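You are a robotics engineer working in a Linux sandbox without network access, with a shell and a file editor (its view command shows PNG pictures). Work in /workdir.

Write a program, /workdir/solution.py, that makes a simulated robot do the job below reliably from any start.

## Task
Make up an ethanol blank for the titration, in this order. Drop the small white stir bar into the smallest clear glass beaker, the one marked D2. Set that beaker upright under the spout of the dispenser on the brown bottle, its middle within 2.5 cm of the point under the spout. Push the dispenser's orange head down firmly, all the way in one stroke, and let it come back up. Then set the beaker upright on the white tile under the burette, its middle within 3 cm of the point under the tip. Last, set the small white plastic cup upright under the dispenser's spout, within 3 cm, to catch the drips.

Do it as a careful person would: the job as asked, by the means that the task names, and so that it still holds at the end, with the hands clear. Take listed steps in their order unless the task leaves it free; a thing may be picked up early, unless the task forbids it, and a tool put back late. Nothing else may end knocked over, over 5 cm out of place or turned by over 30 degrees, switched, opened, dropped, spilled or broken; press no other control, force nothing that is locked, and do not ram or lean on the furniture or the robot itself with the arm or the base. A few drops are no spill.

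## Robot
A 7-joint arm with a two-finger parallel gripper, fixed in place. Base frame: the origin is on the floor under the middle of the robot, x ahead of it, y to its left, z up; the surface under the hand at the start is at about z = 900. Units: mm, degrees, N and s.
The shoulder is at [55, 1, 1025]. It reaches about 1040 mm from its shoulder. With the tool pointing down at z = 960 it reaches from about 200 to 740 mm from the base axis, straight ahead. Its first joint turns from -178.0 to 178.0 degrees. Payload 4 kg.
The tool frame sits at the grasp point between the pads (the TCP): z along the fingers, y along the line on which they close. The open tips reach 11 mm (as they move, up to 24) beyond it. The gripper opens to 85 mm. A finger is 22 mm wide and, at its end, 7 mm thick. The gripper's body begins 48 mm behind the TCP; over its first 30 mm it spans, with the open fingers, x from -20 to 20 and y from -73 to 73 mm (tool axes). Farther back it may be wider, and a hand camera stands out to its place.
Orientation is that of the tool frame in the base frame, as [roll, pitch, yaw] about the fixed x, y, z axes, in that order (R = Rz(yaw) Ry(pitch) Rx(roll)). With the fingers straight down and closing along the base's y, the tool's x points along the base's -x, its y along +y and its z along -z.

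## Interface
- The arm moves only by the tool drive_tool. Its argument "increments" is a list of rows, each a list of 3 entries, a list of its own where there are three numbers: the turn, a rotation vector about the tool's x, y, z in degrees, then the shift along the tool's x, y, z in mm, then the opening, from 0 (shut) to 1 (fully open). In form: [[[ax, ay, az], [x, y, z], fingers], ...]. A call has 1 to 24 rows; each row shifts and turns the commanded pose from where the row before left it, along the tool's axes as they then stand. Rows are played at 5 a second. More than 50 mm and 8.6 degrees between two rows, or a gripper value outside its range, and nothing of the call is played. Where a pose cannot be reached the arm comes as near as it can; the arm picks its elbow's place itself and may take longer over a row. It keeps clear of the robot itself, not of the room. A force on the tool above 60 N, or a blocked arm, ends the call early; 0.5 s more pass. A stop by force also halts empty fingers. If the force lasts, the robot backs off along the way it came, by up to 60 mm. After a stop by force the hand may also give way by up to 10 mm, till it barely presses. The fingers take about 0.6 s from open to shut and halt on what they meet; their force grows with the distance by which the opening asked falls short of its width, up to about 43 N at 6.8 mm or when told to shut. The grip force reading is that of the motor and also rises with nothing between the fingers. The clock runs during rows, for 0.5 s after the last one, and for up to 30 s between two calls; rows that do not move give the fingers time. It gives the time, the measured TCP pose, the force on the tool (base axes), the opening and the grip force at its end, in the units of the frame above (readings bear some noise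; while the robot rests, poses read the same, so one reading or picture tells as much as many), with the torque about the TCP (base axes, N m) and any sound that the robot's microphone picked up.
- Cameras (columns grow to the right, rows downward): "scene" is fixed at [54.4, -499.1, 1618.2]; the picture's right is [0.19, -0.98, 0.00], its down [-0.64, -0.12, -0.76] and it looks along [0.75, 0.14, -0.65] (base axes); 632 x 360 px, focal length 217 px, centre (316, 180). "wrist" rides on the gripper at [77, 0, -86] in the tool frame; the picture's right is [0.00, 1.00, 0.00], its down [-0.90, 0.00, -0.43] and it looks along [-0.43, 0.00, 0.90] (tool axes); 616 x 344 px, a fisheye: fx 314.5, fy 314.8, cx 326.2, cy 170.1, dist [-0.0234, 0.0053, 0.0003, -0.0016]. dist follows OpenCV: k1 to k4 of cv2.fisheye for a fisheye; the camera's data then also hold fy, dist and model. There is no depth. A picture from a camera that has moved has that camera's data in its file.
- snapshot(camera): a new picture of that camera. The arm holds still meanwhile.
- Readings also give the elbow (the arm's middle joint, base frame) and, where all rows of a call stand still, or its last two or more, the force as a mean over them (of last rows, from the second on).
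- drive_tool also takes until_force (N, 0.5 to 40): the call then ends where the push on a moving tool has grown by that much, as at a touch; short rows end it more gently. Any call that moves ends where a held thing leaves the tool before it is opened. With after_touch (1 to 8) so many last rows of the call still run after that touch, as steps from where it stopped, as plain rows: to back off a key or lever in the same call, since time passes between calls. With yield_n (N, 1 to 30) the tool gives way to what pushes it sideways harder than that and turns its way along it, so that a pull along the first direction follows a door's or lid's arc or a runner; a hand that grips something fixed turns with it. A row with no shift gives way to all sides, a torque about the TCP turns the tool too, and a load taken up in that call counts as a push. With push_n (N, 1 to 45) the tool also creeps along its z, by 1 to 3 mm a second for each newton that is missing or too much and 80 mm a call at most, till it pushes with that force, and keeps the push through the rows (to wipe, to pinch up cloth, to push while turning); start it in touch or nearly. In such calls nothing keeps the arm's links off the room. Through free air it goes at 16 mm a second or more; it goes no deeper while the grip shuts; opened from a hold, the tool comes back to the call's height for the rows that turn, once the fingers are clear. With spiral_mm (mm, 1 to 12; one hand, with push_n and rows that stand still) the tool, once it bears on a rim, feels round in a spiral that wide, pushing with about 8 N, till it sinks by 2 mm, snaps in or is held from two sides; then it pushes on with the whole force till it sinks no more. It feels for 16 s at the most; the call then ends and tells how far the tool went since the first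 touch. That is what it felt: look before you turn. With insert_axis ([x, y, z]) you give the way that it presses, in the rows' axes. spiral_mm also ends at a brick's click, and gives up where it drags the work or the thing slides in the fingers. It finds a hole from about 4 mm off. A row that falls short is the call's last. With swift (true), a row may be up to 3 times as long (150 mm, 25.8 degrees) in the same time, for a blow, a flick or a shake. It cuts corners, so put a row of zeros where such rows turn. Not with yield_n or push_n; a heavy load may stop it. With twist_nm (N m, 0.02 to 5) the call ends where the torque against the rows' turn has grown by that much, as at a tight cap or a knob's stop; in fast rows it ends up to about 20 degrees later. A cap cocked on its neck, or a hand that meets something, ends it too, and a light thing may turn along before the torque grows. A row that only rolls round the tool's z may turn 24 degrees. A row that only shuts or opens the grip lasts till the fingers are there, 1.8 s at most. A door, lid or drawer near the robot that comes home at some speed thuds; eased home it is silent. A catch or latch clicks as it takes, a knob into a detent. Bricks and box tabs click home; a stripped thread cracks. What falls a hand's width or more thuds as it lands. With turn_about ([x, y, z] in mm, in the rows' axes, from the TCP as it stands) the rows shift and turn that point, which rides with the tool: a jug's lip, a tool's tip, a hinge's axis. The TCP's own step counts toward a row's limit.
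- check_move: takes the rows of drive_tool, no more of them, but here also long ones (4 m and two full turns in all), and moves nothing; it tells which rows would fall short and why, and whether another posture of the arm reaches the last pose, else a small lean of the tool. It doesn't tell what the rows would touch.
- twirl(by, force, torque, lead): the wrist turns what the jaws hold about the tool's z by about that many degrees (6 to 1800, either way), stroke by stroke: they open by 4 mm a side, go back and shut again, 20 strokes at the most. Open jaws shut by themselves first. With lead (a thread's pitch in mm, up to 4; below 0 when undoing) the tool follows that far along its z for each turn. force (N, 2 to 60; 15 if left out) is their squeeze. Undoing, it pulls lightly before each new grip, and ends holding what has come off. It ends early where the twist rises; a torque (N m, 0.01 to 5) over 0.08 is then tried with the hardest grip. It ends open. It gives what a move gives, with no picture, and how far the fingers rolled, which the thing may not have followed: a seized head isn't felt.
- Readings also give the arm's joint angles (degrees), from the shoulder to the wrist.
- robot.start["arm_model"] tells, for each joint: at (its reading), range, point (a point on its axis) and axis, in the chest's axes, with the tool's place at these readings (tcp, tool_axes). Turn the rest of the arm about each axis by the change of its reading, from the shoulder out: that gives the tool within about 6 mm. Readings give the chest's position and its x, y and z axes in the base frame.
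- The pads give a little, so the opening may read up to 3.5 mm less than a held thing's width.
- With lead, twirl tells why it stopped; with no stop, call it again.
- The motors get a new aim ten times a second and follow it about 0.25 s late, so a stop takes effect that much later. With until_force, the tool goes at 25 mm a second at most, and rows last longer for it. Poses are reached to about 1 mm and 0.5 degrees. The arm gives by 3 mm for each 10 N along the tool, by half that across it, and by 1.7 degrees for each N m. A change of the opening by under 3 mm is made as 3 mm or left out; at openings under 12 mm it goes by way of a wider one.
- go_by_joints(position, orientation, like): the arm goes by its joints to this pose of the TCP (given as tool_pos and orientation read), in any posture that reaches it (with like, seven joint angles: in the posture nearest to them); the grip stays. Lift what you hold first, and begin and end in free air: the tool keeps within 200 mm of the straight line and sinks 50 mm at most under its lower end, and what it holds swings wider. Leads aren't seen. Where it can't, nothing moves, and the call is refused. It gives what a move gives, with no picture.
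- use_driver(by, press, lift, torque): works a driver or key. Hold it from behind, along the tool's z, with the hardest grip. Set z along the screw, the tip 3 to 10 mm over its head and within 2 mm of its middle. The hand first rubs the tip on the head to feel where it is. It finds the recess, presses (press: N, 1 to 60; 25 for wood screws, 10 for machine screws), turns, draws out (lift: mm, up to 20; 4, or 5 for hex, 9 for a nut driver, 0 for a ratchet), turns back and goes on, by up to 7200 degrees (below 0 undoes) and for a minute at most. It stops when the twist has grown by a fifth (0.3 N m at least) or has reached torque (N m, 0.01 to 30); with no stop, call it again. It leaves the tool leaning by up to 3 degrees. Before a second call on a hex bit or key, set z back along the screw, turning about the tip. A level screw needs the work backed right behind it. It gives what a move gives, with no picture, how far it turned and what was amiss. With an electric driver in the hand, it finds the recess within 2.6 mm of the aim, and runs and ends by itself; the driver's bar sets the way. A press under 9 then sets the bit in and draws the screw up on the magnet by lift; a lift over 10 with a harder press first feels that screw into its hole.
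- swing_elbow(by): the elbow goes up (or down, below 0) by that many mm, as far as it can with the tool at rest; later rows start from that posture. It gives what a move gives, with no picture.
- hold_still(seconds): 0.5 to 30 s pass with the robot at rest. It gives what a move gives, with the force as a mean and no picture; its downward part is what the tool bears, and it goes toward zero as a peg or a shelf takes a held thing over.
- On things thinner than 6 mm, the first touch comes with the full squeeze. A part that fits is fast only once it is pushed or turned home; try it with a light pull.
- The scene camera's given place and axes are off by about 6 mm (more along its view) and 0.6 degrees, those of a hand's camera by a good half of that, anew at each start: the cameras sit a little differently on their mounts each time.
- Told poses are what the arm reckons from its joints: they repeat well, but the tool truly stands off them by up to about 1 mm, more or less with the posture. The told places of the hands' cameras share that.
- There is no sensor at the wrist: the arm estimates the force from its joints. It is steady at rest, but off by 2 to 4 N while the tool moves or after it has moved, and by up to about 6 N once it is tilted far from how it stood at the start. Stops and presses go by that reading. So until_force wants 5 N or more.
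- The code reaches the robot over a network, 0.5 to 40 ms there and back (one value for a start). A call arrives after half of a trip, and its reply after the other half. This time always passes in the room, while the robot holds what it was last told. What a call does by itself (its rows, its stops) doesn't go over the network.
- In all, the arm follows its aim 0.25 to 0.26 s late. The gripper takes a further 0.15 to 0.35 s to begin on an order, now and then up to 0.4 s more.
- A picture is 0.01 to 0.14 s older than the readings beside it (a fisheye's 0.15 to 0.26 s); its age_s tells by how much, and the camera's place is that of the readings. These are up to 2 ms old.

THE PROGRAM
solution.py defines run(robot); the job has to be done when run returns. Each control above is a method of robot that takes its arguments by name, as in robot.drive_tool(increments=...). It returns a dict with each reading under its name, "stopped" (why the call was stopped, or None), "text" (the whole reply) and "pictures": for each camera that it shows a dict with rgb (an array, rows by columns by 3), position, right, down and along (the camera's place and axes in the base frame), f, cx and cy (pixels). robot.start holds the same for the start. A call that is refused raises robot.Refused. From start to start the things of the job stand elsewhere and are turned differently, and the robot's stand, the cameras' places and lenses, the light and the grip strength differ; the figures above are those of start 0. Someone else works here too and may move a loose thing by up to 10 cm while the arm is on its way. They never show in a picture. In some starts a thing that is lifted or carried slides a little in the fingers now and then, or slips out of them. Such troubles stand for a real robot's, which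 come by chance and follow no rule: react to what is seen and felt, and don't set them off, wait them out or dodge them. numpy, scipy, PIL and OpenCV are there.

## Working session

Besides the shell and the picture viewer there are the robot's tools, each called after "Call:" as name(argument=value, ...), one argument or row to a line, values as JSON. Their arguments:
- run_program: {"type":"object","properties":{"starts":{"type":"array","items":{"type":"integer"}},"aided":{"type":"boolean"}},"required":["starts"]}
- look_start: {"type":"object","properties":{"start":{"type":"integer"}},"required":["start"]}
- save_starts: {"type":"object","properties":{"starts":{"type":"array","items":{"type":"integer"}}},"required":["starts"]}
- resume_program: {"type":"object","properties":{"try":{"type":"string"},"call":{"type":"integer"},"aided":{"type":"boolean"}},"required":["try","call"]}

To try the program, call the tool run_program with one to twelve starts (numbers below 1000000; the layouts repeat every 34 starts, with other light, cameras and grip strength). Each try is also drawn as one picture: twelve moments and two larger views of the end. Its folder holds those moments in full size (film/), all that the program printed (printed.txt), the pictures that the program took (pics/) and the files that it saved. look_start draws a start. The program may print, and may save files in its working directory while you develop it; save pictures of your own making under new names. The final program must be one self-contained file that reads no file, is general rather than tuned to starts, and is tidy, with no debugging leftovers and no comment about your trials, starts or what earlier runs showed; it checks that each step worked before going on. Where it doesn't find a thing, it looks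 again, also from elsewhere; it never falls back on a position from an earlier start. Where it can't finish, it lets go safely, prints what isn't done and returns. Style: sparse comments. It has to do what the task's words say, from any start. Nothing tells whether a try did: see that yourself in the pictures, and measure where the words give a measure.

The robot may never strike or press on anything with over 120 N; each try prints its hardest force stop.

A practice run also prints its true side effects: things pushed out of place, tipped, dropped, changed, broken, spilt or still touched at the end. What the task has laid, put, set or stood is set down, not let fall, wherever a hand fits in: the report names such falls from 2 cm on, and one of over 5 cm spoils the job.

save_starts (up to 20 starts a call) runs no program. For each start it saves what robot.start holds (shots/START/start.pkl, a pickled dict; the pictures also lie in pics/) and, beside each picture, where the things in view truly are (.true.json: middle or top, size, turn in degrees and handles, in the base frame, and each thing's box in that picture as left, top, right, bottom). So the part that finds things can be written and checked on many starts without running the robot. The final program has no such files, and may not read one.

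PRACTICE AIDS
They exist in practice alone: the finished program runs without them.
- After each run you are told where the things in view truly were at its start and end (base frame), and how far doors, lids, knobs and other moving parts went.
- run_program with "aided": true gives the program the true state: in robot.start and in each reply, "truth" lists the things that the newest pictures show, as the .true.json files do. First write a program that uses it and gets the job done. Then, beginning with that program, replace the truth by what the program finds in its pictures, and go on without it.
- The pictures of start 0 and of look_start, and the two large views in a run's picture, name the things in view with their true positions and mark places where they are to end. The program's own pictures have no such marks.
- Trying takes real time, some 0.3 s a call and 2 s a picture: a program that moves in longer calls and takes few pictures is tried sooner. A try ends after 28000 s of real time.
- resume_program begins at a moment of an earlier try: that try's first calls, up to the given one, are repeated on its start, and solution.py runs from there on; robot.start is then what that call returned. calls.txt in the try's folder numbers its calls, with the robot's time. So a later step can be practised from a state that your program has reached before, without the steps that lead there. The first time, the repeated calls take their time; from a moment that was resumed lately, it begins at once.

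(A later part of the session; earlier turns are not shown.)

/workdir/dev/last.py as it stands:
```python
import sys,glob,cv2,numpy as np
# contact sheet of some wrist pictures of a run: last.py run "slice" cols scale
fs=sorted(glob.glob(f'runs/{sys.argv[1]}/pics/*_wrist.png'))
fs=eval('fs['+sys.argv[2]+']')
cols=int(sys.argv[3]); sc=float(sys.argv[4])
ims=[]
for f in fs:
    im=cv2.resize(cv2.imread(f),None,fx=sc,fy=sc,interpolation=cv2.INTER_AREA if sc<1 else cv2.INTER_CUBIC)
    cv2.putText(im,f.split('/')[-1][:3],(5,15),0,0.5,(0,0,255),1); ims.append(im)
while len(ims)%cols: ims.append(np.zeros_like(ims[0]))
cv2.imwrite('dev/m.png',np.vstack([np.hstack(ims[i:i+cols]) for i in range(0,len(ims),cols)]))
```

Call:
run_program(
  starts=[500,501,502,503,504,505,506,507,508,509,510,511],
)

```text
start 500: the program ran to its end; ended at 296 s after 231 calls; force stops 0; side effects: none; picture: runs/036_start500/film.png
truly, at the start (base frame, mm): stir bar middle [344.0, 138.0, 905.0], turned 130.0 degrees; beaker middle [343.0, 249.0, 936.0], turned 172.0 degrees; dispenser filling spot top [545.0, 170.0, 900.0], turned -90.0 degrees; dispenser piston middle [680.0, 170.0, 1207.0], slid to -0.0 (shut 0.0, open 25.0); burette tile top [570.0, -120.0, 912.0], turned -90.0 degrees; sample cup middle [267.0, 156.0, 923.0], turned 121.0 degrees; burette stopcock middle [543.0, -120.0, 1137.0], turned to -0.0 degrees (shut 0.0, open 90.0); conical flask middle [310.0, -50.0, 970.0], turned -90.0 degrees; bottle-top dispenser middle [644.0, 170.0, 1030.0], turned -90.0 degrees; spray bottle middle [760.0, -310.0, 1035.0], turned -180.0 degrees; spray bottle trigger middle [797.0, -310.0, 1125.0], turned to -0.0 degrees (shut 0.0, open 20.0)
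truly, at the end (base frame, mm): stir bar middle [572.0, -116.0, 921.0], turned -60.0 degrees; beaker middle [573.0, -119.0, 948.0], turned 153.0 degrees; dispenser filling spot top [545.0, 170.0, 900.0], turned -90.0 degrees; dispenser piston middle [680.0, 170.0, 1207.0], slid to -0.0 (shut 0.0, open 25.0); burette tile top [570.0, -120.0, 912.0], turned -90.0 degrees; sample cup middle [548.0, 172.0, 923.0], turned 144.0 degrees; burette stopcock middle [543.0, -120.0, 1137.0], turned to -0.0 degrees (shut 0.0, open 90.0); conical flask middle [310.0, -50.0, 970.0], turned -90.0 degrees; bottle-top dispenser middle [644.0, 170.0, 1030.0], turned -90.0 degrees
truly, parts that move: dispenser piston slides from 0 (shut) to 25 (open) mm: -0 at the start, -0 to 25 on the way, -0 at the end; burette stopcock turns from 0 (shut) to 90 (open) degrees: -0 at the start, -0 to -0 on the way, -0 at the end; spray bottle trigger turns from 0 (shut) to 20 (open) degrees: -0 at the start, -0 to -0 on the way, -0 at the end; titration top drawer slides from 0 (shut) to 380 (open) mm: 0 at the start, 0 to 0 on the way, 0 at the end; titration second drawer slides from 0 (shut) to 380 (open) mm: 0 at the start, 0 to 0 on the way, 0 at the end
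Done.

start 501: the program ran to its end; ended at 294 s after 234 calls; force stops 0; side effects: none; picture: runs/036_start501/film.png
truly, at the start (base frame, mm): stir bar middle [605.0, 163.0, 905.0], turned -10.0 degrees; beaker middle [401.0, -186.0, 936.0], turned -92.0 degrees; dispenser filling spot top [541.0, -301.0, 900.0], turned -135.0 degrees; dispenser piston middle [636.0, -396.0, 1207.0], slid to -0.0 (shut 0.0, open 25.0); burette tile top [354.0, -523.0, 912.0], turned -135.0 degrees; sample cup middle [387.0, 8.0, 923.0], turned -88.0 degrees; measuring cylinder middle [629.0, -78.0, 1000.0], turned -135.0 degrees; conical flask middle [219.0, -290.0, 970.0], turned -135.0 degrees; bottle cap middle [707.0, -184.0, 1021.0], turned -135.0 degrees; media bottle middle [707.0, -184.0, 965.0], turned -135.0 degrees; bottle cap middle [792.0, -71.0, 1059.0], turned -135.0 degrees
truly, at the end (base frame, mm): stir bar middle [362.0, -520.0, 921.0], turned -59.0 degrees; beaker middle [354.0, -524.0, 948.0], turned -90.0 degrees; dispenser filling spot top [541.0, -301.0, 900.0], turned -135.0 degrees; dispenser piston middle [636.0, -396.0, 1207.0], slid to -0.0 (shut 0.0, open 25.0); burette tile top [354.0, -523.0, 912.0], turned -135.0 degrees; sample cup middle [544.0, -303.0, 923.0], turned -117.0 degrees; measuring cylinder middle [629.0, -78.0, 1000.0], turned -135.0 degrees; conical flask middle [219.0, -290.0, 970.0], turned -135.0 degrees; bottle cap middle [707.0, -184.0, 1021.0], turned -135.0 degrees
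truly, parts that move: dispenser piston slides from 0 (shut) to 25 (open) mm: -0 at the start, -0 to 25 on the way, -0 at the end; burette stopcock turns from 0 (shut) to 90 (open) degrees: -0 at the start, -0 to -0 on the way, -0 at the end; fume hood light switch turns from 0 (shut) to 90 (open) degrees: -0 at the start, -0 to -0 on the way, -0 at the end; fume hood fan switch turns from 0 (shut) to 90 (open) degrees: -0 at the start, -0 to -0 on the way, -0 at the end; titration top drawer slides from 0 (shut) to 380 (open) mm: 0 at the start, 0 to 0 on the way, 0 at the end; spray bottle trigger turns from 0 (shut) to 20 (open) degrees: -0 at the start, -0 to -0 on the way, -0 at the end; titration second drawer slides from 0 (shut) to 380 (open) mm: 0 at the start, 0 to 0 on the way, 0 at the end
Done.

start 502: the program ran to its end; ended at 302 s after 243 calls; force stops 0; side effects: none; picture: runs/036_start502/film.png
truly, at the start (base frame, mm): stir bar middle [418.0, 183.0, 905.0], turned 73.0 degrees; beaker middle [347.0, 376.0, 936.0], turned -34.0 degrees; dispenser filling spot top [595.0, 170.0, 900.0], turned -90.0 degrees; dispenser piston middle [730.0, 170.0, 1207.0], slid to -0.0 (shut 0.0, open 25.0); burette tile top [620.0, -120.0, 912.0], turned -90.0 degrees; sample cup middle [294.0, 131.0, 923.0], turned 114.0 degrees; conical flask middle [360.0, -50.0, 970.0], turned -90.0 degrees; burette stopcock middle [593.0, -120.0, 1137.0], turned to -0.0 degrees (shut 0.0, open 90.0); bottle-top dispenser middle [694.0, 170.0, 1030.0], turned -90.0 degrees
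truly, at the end (base frame, mm): stir bar middle [617.0, -112.0, 921.0], turned 32.0 degrees; beaker middle [621.0, -117.0, 948.0], turned -104.0 degrees; dispenser filling spot top [595.0, 170.0, 900.0], turned -90.0 degrees; dispenser piston middle [730.0, 170.0, 1207.0], slid to -0.0 (shut 0.0, open 25.0); burette tile top [620.0, -120.0, 912.0], turned -90.0 degrees; sample cup middle [597.0, 171.0, 923.0], turned 121.0 degrees; conical flask middle [360.0, -50.0, 970.0], turned -90.0 degrees; burette stopcock middle [593.0, -120.0, 1137.0], turned to -0.0 degrees (shut 0.0, open 90.0)
truly, parts that move: dispenser piston slides from 0 (shut) to 25 (open) mm: -0 at the start, -0 to 25 on the way, -0 at the end; burette stopcock turns from 0 (shut) to 90 (open) degrees: -0 at the start, -0 to -0 on the way, -0 at the end; titration top drawer slides from 0 (shut) to 380 (open) mm: 0 at the start, 0 to 0 on the way, 0 at the end; titration second drawer slides from 0 (shut) to 380 (open) mm: 0 at the start, 0 to 0 on the way, 0 at the end; spray bottle trigger turns from 0 (shut) to 20 (open) degrees: -0 at the start, -0 to -0 on the way, -0 at the end
Done.

start 503: the program ran to its end; ended at 290 s after 235 calls; force stops 0; side effects: none; picture: runs/036_start503/film.png
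truly, at the start (base frame, mm): stir bar middle [283.0, 397.0, 905.0], turned -144.0 degrees; beaker middle [183.0, 203.0, 936.0], turned 99.0 degrees; dispenser filling spot top [495.0, 170.0, 900.0], turned -90.0 degrees; dispenser piston middle [630.0, 170.0, 1207.0], slid to -0.0 (shut 0.0, open 25.0); burette tile top [520.0, -120.0, 912.0], turned -90.0 degrees; sample cup middle [286.0, 283.0, 923.0], turned 127.0 degrees; burette stopcock middle [493.0, -120.0, 1137.0], turned to -0.0 degrees (shut 0.0, open 90.0); conical flask middle [260.0, -50.0, 970.0], turned -90.0 degrees; bottle-top dispenser middle [594.0, 170.0, 1030.0], turned -90.0 degrees; bottle cap middle [530.0, 370.0, 1021.0], turned -90.0 degrees; measuring cylinder middle [400.0, 390.0, 1000.0], turned -90.0 degrees
truly, at the end (base frame, mm): stir bar middle [532.0, -127.0, 921.0], turned -132.0 degrees; beaker middle [525.0, -120.0, 948.0], turned 99.0 degrees; dispenser filling spot top [495.0, 170.0, 900.0], turned -90.0 degrees; dispenser piston middle [630.0, 170.0, 1207.0], slid to -0.0 (shut 0.0, open 25.0); burette tile top [520.0, -120.0, 912.0], turned -90.0 degrees; sample cup middle [499.0, 172.0, 923.0], turned 115.0 degrees; burette stopcock middle [493.0, -120.0, 1137.0], turned to -0.0 degrees (shut 0.0, open 90.0); conical flask middle [260.0, -50.0, 970.0], turned -90.0 degrees; bottle-top dispenser middle [594.0, 170.0, 1030.0], turned -90.0 degrees
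truly, parts that move: dispenser piston slides from 0 (shut) to 25 (open) mm: -0 at the start, -0 to 25 on the way, -0 at the end; burette stopcock turns from 0 (shut) to 90 (open) degrees: -0 at the start, -0 to -0 on the way, -0 at the end; spray bottle trigger turns from 0 (shut) to 20 (open) degrees: -0 at the start, -0 to -0 on the way, -0 at the end
Done.

start 504: the program ran to its end; ended at 316 s after 248 calls; force stops 0; side effects: none; picture: runs/036_start504/film.png
truly, at the start (base frame, mm): stir bar middle [248.0, 313.0, 905.0], turned 92.0 degrees; beaker middle [324.0, 100.0, 936.0], turned -66.0 degrees; dispenser filling spot top [545.0, 170.0, 900.0], turned -90.0 degrees; dispenser piston middle [680.0, 170.0, 1207.0], slid to -0.0 (shut 0.0, open 25.0); burette tile top [570.0, -120.0, 912.0], turned -90.0 degrees; sample cup middle [205.0, -90.0, 923.0], turned -96.0 degrees; burette stopcock middle [543.0, -120.0, 1137.0], turned to -0.0 degrees (shut 0.0, open 90.0); bottle-top dispenser middle [644.0, 170.0, 1030.0], turned -90.0 degrees; conical flask middle [310.0, -50.0, 970.0], turned -90.0 degrees; bottle cap middle [580.0, 370.0, 1021.0], turned -90.0 degrees; media bottle middle [580.0, 370.0, 965.0], turned -90.0 degrees; measuring cylinder middle [450.0, 390.0, 1000.0], turned -90.0 degrees; bottle cap middle [730.0, 370.0, 1021.0], turned -90.0 degrees; media bottle middle [730.0, 370.0, 965.0], turned -90.0 degrees; bottle cap middle [560.0, 510.0, 1059.0], turned -90.0 degrees
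truly, at the end (base frame, mm): stir bar middle [577.0, -129.0, 921.0], turned 26.0 degrees; beaker middle [572.0, -119.0, 948.0], turned -86.0 degrees; dispenser filling spot top [545.0, 170.0, 900.0], turned -90.0 degrees; dispenser piston middle [680.0, 170.0, 1207.0], slid to -0.0 (shut 0.0, open 25.0); burette tile top [570.0, -120.0, 912.0], turned -90.0 degrees; sample cup middle [552.0, 174.0, 923.0], turned -104.0 degrees; burette stopcock middle [543.0, -120.0, 1137.0], turned to -0.0 degrees (shut 0.0, open 90.0); conical flask middle [310.0, -50.0, 970.0], turned -90.0 degrees; bottle-top dispenser middle [644.0, 170.0, 1030.0], turned -90.0 degrees
truly, parts that move: dispenser piston slides from 0 (shut) to 25 (open) mm: -0 at the start, -0 to 25 on the way, -0 at the end; burette stopcock turns from 0 (shut) to 90 (open) degrees: -0 at the start, -0 to -0 on the way, -0 at the end; titration top drawer slides from 0 (shut) to 380 (open) mm: 0 at the start, 0 to 0 on the way, 0 at the end; titration second drawer slides from 0 (shut) to 380 (open) mm: 0 at the start, 0 to 0 on the way, 0 at the end; spray bottle trigger turns from 0 (shut) to 20 (open) degrees: -0 at the start, -0 to -0 on the way, -0 at the end
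Done.

start 505: the program ran to its end; ended at 298 s after 243 calls; force stops 0; side effects: none; picture: runs/036_start505/film.png
truly, at the start (base frame, mm): stir bar middle [554.0, 279.0, 905.0], turned -80.0 degrees; beaker middle [455.0, 94.0, 936.0], turned -64.0 degrees; dispenser filling spot top [576.0, -194.0, 900.0], turned -135.0 degrees; dispenser piston middle [672.0, -290.0, 1207.0], slid to -0.0 (shut 0.0, open 25.0); burette tile top [389.0, -417.0, 912.0], turned -135.0 degrees; sample cup middle [277.0, -20.0, 923.0], turned -101.0 degrees; conical flask middle [255.0, -184.0, 970.0], turned -135.0 degrees; measuring cylinder middle [665.0, 28.0, 1000.0], turned -135.0 degrees; burette stopcock middle [370.0, -398.0, 1137.0], turned to -0.0 degrees (shut 0.0, open 90.0); bottle cap middle [742.0, -78.0, 1021.0], turned -135.0 degrees; bottle-top dispenser middle [646.0, -265.0, 1030.0], turned -135.0 degrees; media bottle middle [742.0, -78.0, 965.0], turned -135.0 degrees
truly, at the end (base frame, mm): stir bar middle [386.0, -409.0, 921.0], turned -159.0 degrees; beaker middle [390.0, -418.0, 948.0], turned -126.0 degrees; dispenser filling spot top [576.0, -194.0, 900.0], turned -135.0 degrees; dispenser piston middle [672.0, -290.0, 1207.0], slid to -0.0 (shut 0.0, open 25.0); burette tile top [389.0, -417.0, 912.0], turned -135.0 degrees; sample cup middle [577.0, -193.0, 923.0], turned -113.0 degrees; conical flask middle [255.0, -184.0, 970.0], turned -135.0 degrees; measuring cylinder middle [665.0, 28.0, 1000.0], turned -135.0 degrees; burette stopcock middle [370.0, -398.0, 1137.0], turned to -0.0 degrees (shut 0.0, open 90.0); bottle cap middle [742.0, -78.0, 1021.0], turned -135.0 degrees
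truly, parts that move: dispenser piston slides from 0 (shut) to 25 (open) mm: -0 at the start, -0 to 25 on the way, -0 at the end; burette stopcock turns from 0 (shut) to 90 (open) degrees: -0 at the start, -0 to -0 on the way, -0 at the end; fume hood light switch turns from 0 (shut) to 90 (open) degrees: -0 at the start, -0 to -0 on the way, -0 at the end; fume hood fan switch turns from 0 (shut) to 90 (open) degrees: -0 at the start, -0 to -0 on the way, -0 at the end; titration top drawer slides from 0 (shut) to 380 (open) mm: 0 at the start, 0 to 0 on the way, 0 at the end; titration second drawer slides from 0 (shut) to 380 (open) mm: 0 at the start, 0 to 0 on the way, 0 at the end; spray bottle trigger turns from 0 (shut) to 20 (open) degrees: -0 at the start, -0 to -0 on the way, -0 at the end
Done.

start 506: the program ran to its end; ended at 294 s after 237 calls; force stops 0; side effects: none; picture: runs/036_start506/film.png
truly, at the start (base frame, mm): stir bar middle [226.0, 483.0, 905.0], turned 101.0 degrees; beaker middle [260.0, 322.0, 936.0], turned 4.0 degrees; dispenser filling spot top [495.0, 220.0, 900.0], turned -90.0 degrees; dispenser piston middle [630.0, 220.0, 1207.0], slid to -0.0 (shut 0.0, open 25.0); burette tile top [520.0, -70.0, 912.0], turned -90.0 degrees; sample cup middle [171.0, 301.0, 923.0], turned 150.0 degrees; burette stopcock middle [493.0, -70.0, 1137.0], turned to -0.0 degrees (shut 0.0, open 90.0); conical flask middle [260.0, 0.0, 970.0], turned -90.0 degrees; bottle-top dispenser middle [594.0, 220.0, 1030.0], turned -90.0 degrees; bottle cap middle [530.0, 420.0, 1021.0], turned -90.0 degrees; measuring cylinder middle [400.0, 440.0, 1000.0], turned -90.0 degrees
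truly, at the end (base frame, mm): stir bar middle [526.0, -77.0, 921.0], turned 32.0 degrees; beaker middle [521.0, -68.0, 948.0], turned -37.0 degrees; dispenser filling spot top [495.0, 220.0, 900.0], turned -90.0 degrees; dispenser piston middle [630.0, 220.0, 1207.0], slid to -0.0 (shut 0.0, open 25.0); burette tile top [520.0, -70.0, 912.0], turned -90.0 degrees; sample cup middle [497.0, 219.0, 923.0], turned -180.0 degrees; burette stopcock middle [493.0, -70.0, 1137.0], turned to -0.0 degrees (shut 0.0, open 90.0); conical flask middle [260.0, 0.0, 970.0], turned -90.0 degrees; bottle-top dispenser middle [594.0, 220.0, 1030.0], turned -90.0 degrees
truly, parts that move: dispenser piston slides from 0 (shut) to 25 (open) mm: -0 at the start, -0 to 25 on the way, -0 at the end; burette stopcock turns from 0 (shut) to 90 (open) degrees: -0 at the start, -0 to -0 on the way, -0 at the end; ultrasonic bath time dial turns from 0 (shut) to 90 (open) degrees: 0 at the start, 0 to 0 on the way, 0 at the end; spray bottle trigger turns from 0 (shut) to 20 (open) degrees: -0 at the start, -0 to -0 on the way, -0 at the end; titration top drawer slides from 0 (shut) to 380 (open) mm: 0 at the start, 0 to 0 on the way, 0 at the end; titration second drawer slides from 0 (shut) to 380 (open) mm: 0 at the start, 0 to 0 on the way, 0 at the end
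Done.

start 507: the program ran to its end; ended at 290 s after 244 calls; force stops 0; side effects: none; picture: runs/036_start507/film.png
truly, at the start (base frame, mm): stir bar middle [274.0, 263.0, 905.0], turned 108.0 degrees; beaker middle [284.0, 185.0, 936.0], turned -68.0 degrees; dispenser filling spot top [595.0, -30.0, 900.0], turned -90.0 degrees; dispenser piston middle [730.0, -30.0, 1207.0], slid to -0.0 (shut 0.0, open 25.0); burette tile top [620.0, -320.0, 912.0], turned -90.0 degrees; sample cup middle [362.0, -348.0, 923.0], turned 21.0 degrees; measuring cylinder middle [500.0, 190.0, 1000.0], turned -90.0 degrees; conical flask middle [360.0, -250.0, 970.0], turned -90.0 degrees; bottle cap middle [630.0, 170.0, 1021.0], turned -90.0 degrees; media bottle middle [630.0, 170.0, 965.0], turned -90.0 degrees; burette stopcock middle [593.0, -320.0, 1137.0], turned to -0.0 degrees (shut 0.0, open 90.0); bottle-top dispenser middle [694.0, -30.0, 1030.0], turned -90.0 degrees; media bottle middle [610.0, 310.0, 984.0], turned -90.0 degrees
truly, at the end (base frame, mm): stir bar middle [620.0, -314.0, 921.0], turned 2.0 degrees; beaker middle [620.0, -319.0, 948.0], turned -159.0 degrees; dispenser filling spot top [595.0, -30.0, 900.0], turned -90.0 degrees; dispenser piston middle [730.0, -30.0, 1207.0], slid to -0.0 (shut 0.0, open 25.0); burette tile top [620.0, -320.0, 912.0], turned -90.0 degrees; sample cup middle [596.0, -30.0, 923.0], turned 3.0 degrees; measuring cylinder middle [500.0, 190.0, 1000.0], turned -90.0 degrees; conical flask middle [360.0, -250.0, 970.0], turned -90.0 degrees; bottle cap middle [630.0, 170.0, 1021.0], turned -90.0 degrees; burette stopcock middle [593.0, -320.0, 1137.0], turned to -0.0 degrees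 (shut 0.0, open 90.0); media bottle middle [630.0, 170.0, 965.0], turned -90.0 degrees; bottle cap middle [610.0, 310.0, 1059.0], turned -90.0 degrees; bottle-top dispenser middle [694.0, -30.0, 1030.0], turned -90.0 degrees
truly, parts that move: dispenser piston slides from 0 (shut) to 25 (open) mm: -0 at the start, -0 to 25 on the way, -0 at the end; burette stopcock turns from 0 (shut) to 90 (open) degrees: -0 at the start, -0 to -0 on the way, -0 at the end; fume hood light switch turns from 0 (shut) to 90 (open) degrees: -0 at the start, -0 to -0 on the way, -0 at the end; titration top drawer slides from 0 (shut) to 380 (open) mm: 0 at the start, 0 to 0 on the way, 0 at the end; titration second drawer slides from 0 (shut) to 380 (open) mm: 0 at the start, 0 to 0 on the way, 0 at the end; spray bottle trigger turns from 0 (shut) to 20 (open) degrees: -0 at the start, -0 to -0 on the way, -0 at the end; ultrasonic bath time dial turns from 0 (shut) to 90 (open) degrees: 0 at the start, 0 to 0 on the way, 0 at the end
Done.

start 508: the program ran to its end; ended at 309 s after 241 calls; force stops 0; side effects: none; picture: runs/036_start508/film.png
truly, at the start (base frame, mm): stir bar middle [368.0, 526.0, 905.0], turned -31.0 degrees; beaker middle [424.0, 253.0, 936.0], turned -83.0 degrees; dispenser filling spot top [595.0, 220.0, 900.0], turned -90.0 degrees; dispenser piston middle [730.0, 220.0, 1207.0], slid to -0.0 (shut 0.0, open 25.0); burette tile top [620.0, -70.0, 912.0], turned -90.0 degrees; sample cup middle [402.0, 146.0, 923.0], turned -86.0 degrees; conical flask middle [360.0, 0.0, 970.0], turned -90.0 degrees; burette stopcock middle [593.0, -70.0, 1137.0], turned to -0.0 degrees (shut 0.0, open 90.0); spoon spatula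 middle [360.0, -400.0, 903.0], turned 170.0 degrees
truly, at the end (base frame, mm): stir bar middle [630.0, -69.0, 921.0], turned -72.0 degrees; beaker middle [622.0, -70.0, 948.0], turned -103.0 degrees; dispenser filling spot top [595.0, 220.0, 900.0], turned -90.0 degrees; dispenser piston middle [730.0, 220.0, 1207.0], slid to -0.0 (shut 0.0, open 25.0); burette tile top [620.0, -70.0, 912.0], turned -90.0 degrees; sample cup middle [598.0, 219.0, 923.0], turned -14.0 degrees; conical flask middle [360.0, 0.0, 970.0], turned -90.0 degrees; burette stopcock middle [593.0, -70.0, 1137.0], turned to -0.0 degrees (shut 0.0, open 90.0)
truly, parts that move: dispenser piston slides from 0 (shut) to 25 (open) mm: -0 at the start, -0 to 25 on the way, -0 at the end; burette stopcock turns from 0 (shut) to 90 (open) degrees: -0 at the start, -0 to -0 on the way, -0 at the end; titration top drawer slides from 0 (shut) to 380 (open) mm: 0 at the start, 0 to 0 on the way, 0 at the end; titration second drawer slides from 0 (shut) to 380 (open) mm: 0 at the start, 0 to 0 on the way, 0 at the end; spray bottle trigger turns from 0 (shut) to 20 (open) degrees: -0 at the start, -0 to -0 on the way, -0 at the end
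Done.

start 509: the program ran to its end; ended at 295 s after 236 calls; force stops 0; side effects: none; picture: runs/036_start509/film.png
truly, at the start (base frame, mm): stir bar middle [213.0, 382.0, 905.0], turned -23.0 degrees; beaker middle [284.0, 196.0, 936.0], turned -122.0 degrees; dispenser filling spot top [495.0, 170.0, 900.0], turned -90.0 degrees; dispenser piston middle [630.0, 170.0, 1207.0], slid to -0.0 (shut 0.0, open 25.0); burette tile top [520.0, -120.0, 912.0], turned -90.0 degrees; sample cup middle [183.0, 101.0, 923.0], turned 164.0 degrees; burette stopcock middle [493.0, -120.0, 1137.0], turned to -0.0 degrees (shut 0.0, open 90.0); conical flask middle [260.0, -50.0, 970.0], turned -90.0 degrees; bottle-top dispenser middle [594.0, 170.0, 1030.0], turned -90.0 degrees; bottle cap middle [530.0, 370.0, 1021.0], turned -90.0 degrees
truly, at the end (base frame, mm): stir bar middle [511.0, -120.0, 921.0], turned -78.0 degrees; beaker middle [521.0, -117.0, 948.0], turned -152.0 degrees; dispenser filling spot top [495.0, 170.0, 900.0], turned -90.0 degrees; dispenser piston middle [630.0, 170.0, 1207.0], slid to -0.0 (shut 0.0, open 25.0); burette tile top [520.0, -120.0, 912.0], turned -90.0 degrees; sample cup middle [496.0, 170.0, 923.0], turned -156.0 degrees; burette stopcock middle [493.0, -120.0, 1137.0], turned to -0.0 degrees (shut 0.0, open 90.0); conical flask middle [260.0, -50.0, 970.0], turned -90.0 degrees; bottle-top dispenser middle [594.0, 170.0, 1030.0], turned -90.0 degrees
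truly, parts that move: dispenser piston slides from 0 (shut) to 25 (open) mm: -0 at the start, -0 to 25 on the way, -0 at the end; burette stopcock turns from 0 (shut) to 90 (open) degrees: -0 at the start, -0 to -0 on the way, -0 at the end; spray bottle trigger turns from 0 (shut) to 20 (open) degrees: -0 at the start, -0 to -0 on the way, -0 at the end; titration second drawer slides from 0 (shut) to 380 (open) mm: 0 at the start, 0 to 0 on the way, 0 at the end
Done.

start 510: the program ran to its end; ended at 352 s after 270 calls; force stops 0; side effects: none; picture: runs/036_start510/film.png
truly, at the start (base frame, mm): stir bar middle [337.0, -199.0, 905.0], turned -120.0 degrees; beaker middle [499.0, 66.0, 936.0], turned 29.0 degrees; dispenser filling spot top [541.0, -301.0, 900.0], turned -135.0 degrees; dispenser piston middle [636.0, -396.0, 1207.0], slid to -0.0 (shut 0.0, open 25.0); burette tile top [354.0, -523.0, 912.0], turned -135.0 degrees; sample cup middle [412.0, -32.0, 923.0], turned 25.0 degrees; measuring cylinder middle [629.0, -78.0, 1000.0], turned -135.0 degrees; conical flask middle [219.0, -290.0, 970.0], turned -135.0 degrees; bottle cap middle [707.0, -184.0, 1021.0], turned -135.0 degrees; media bottle middle [707.0, -184.0, 965.0], turned -135.0 degrees; bottle cap middle [792.0, -71.0, 1059.0], turned -135.0 degrees
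truly, at the end (base frame, mm): stir bar middle [348.0, -522.0, 921.0], turned -139.0 degrees; beaker middle [353.0, -526.0, 948.0], turned -39.0 degrees; dispenser filling spot top [541.0, -301.0, 900.0], turned -135.0 degrees; dispenser piston middle [636.0, -396.0, 1207.0], slid to -0.0 (shut 0.0, open 25.0); burette tile top [354.0, -523.0, 912.0], turned -135.0 degrees; sample cup middle [540.0, -303.0, 923.0], turned -6.0 degrees; measuring cylinder middle [629.0, -78.0, 1000.0], turned -135.0 degrees; conical flask middle [219.0, -290.0, 970.0], turned -135.0 degrees; bottle cap middle [707.0, -184.0, 1021.0], turned -135.0 degrees
truly, parts that move: dispenser piston slides from 0 (shut) to 25 (open) mm: -0 at the start, -0 to 25 on the way, -0 at the end; burette stopcock turns from 0 (shut) to 90 (open) degrees: -0 at the start, -0 to -0 on the way, -0 at the end; fume hood light switch turns from 0 (shut) to 90 (open) degrees: -0 at the start, -0 to -0 on the way, -0 at the end; fume hood fan switch turns from 0 (shut) to 90 (open) degrees: -0 at the start, -0 to -0 on the way, -0 at the end; titration top drawer slides from 0 (shut) to 380 (open) mm: 0 at the start, 0 to 0 on the way, 0 at the end; titration second drawer slides from 0 (shut) to 380 (open) mm: 0 at the start, 0 to 0 on the way, 0 at the end; spray bottle trigger turns from 0 (shut) to 20 (open) degrees: -0 at the start, -0 to -0 on the way, -0 at the end
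Done.

start 511: the program ran to its end; ended at 304 s after 239 calls; force stops 0; side effects: none; picture: runs/036_start511/film.png
truly, at the start (base frame, mm): stir bar middle [295.0, 327.0, 905.0], turned -24.0 degrees; beaker middle [297.0, 429.0, 936.0], turned 79.0 degrees; dispenser filling spot top [495.0, 220.0, 900.0], turned -90.0 degrees; dispenser piston middle [630.0, 220.0, 1207.0], slid to -0.0 (shut 0.0, open 25.0); burette tile top [520.0, -70.0, 912.0], turned -90.0 degrees; sample cup middle [323.0, 109.0, 923.0], turned 55.0 degrees; burette stopcock middle [493.0, -70.0, 1137.0], turned to -0.0 degrees (shut 0.0, open 90.0); conical flask middle [260.0, 0.0, 970.0], turned -90.0 degrees; bottle-top dispenser middle [594.0, 220.0, 1030.0], turned -90.0 degrees; spray bottle middle [710.0, -260.0, 1035.0], turned -180.0 degrees
truly, at the end (base frame, mm): beaker middle [519.0, -68.0, 948.0], turned 8.0 degrees; dispenser filling spot top [495.0, 220.0, 900.0], turned -90.0 degrees; dispenser piston middle [630.0, 220.0, 1207.0], slid to -0.0 (shut 0.0, open 25.0); burette tile top [520.0, -70.0, 912.0], turned -90.0 degrees; sample cup middle [497.0, 223.0, 923.0], turned 83.0 degrees; burette stopcock middle [493.0, -70.0, 1137.0], turned to -0.0 degrees (shut 0.0, open 90.0); conical flask middle [260.0, 0.0, 970.0], turned -90.0 degrees; bottle-top dispenser middle [594.0, 220.0, 1030.0], turned -90.0 degrees
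truly, parts that move: dispenser piston slides from 0 (shut) to 25 (open) mm: -0 at the start, -0 to 25 on the way, -0 at the end; burette stopcock turns from 0 (shut) to 90 (open) degrees: -0 at the start, -0 to -0 on the way, -0 at the end; ultrasonic bath time dial turns from 0 (shut) to 90 (open) degrees: 0 at the start, 0 to 0 on the way, 0 at the end; spray bottle trigger turns from 0 (shut) to 20 (open) degrees: -0 at the start, -0 to -0 on the way, -0 at the end; titration second drawer slides from 0 (shut) to 380 (open) mm: 0 at the start, 0 to 0 on the way, 0 at the end
Done.
```

```bash
cd /workdir && for d in runs/036*; do echo $d $(ls $d/pics/*wrist.png | wc -l); done; python dev/last.py 036_start511 "-4:" 2 1
```

```text
runs/036_start500 61
runs/036_start501 60
runs/036_start502 64
runs/036_start503 62
runs/036_start504 65
runs/036_start505 63
runs/036_start506 64
runs/036_start507 66
runs/036_start508 62
runs/036_start509 61
runs/036_start510 63
runs/036_start511 62
```

View /workdir/dev/m.png

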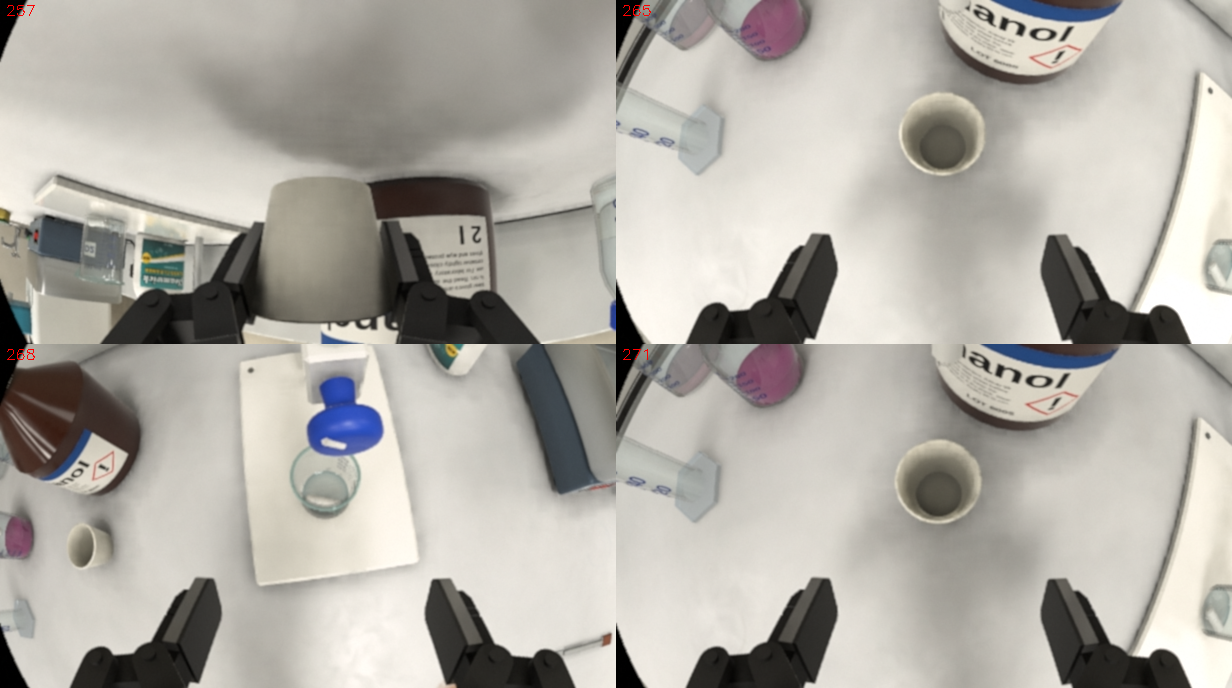

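```bash
cd /workdir && python - <<'E'
import cv2, glob, numpy as np
fs = sorted(glob.glob('runs/036_start511/pics/*wrist.png'))
print([f.split('/')[-1][:3] for f in fs])
a = cv2.imread([f for f in fs if '268_' in f][0])[80:200, 265:385]
cv2.imwrite('dev/z.png', cv2.resize(a, None, fx=5, fy=5, interpolation=cv2.INTER_CUBIC))
E
python dev/last.py 036_start511 "21:" 8 0.3
```

```text
['000', '008', '012', '015', '019', '022', '026', '029', '033', '036', '039', '043', '046', '050', '053', '057', '060', '064', '067', '071', '074', '078', '081', '085', '089', '094', '106', '117', '120', '123', '128', '136', '142', '145', '149', '152', '155', '159', '168', '172', '182', '185', '189', '195', '201', '204', '207', '211', '214', '217', '220', '229', '232', '239', '244', '247', '251', '254', '257', '265', '268', '271']
```

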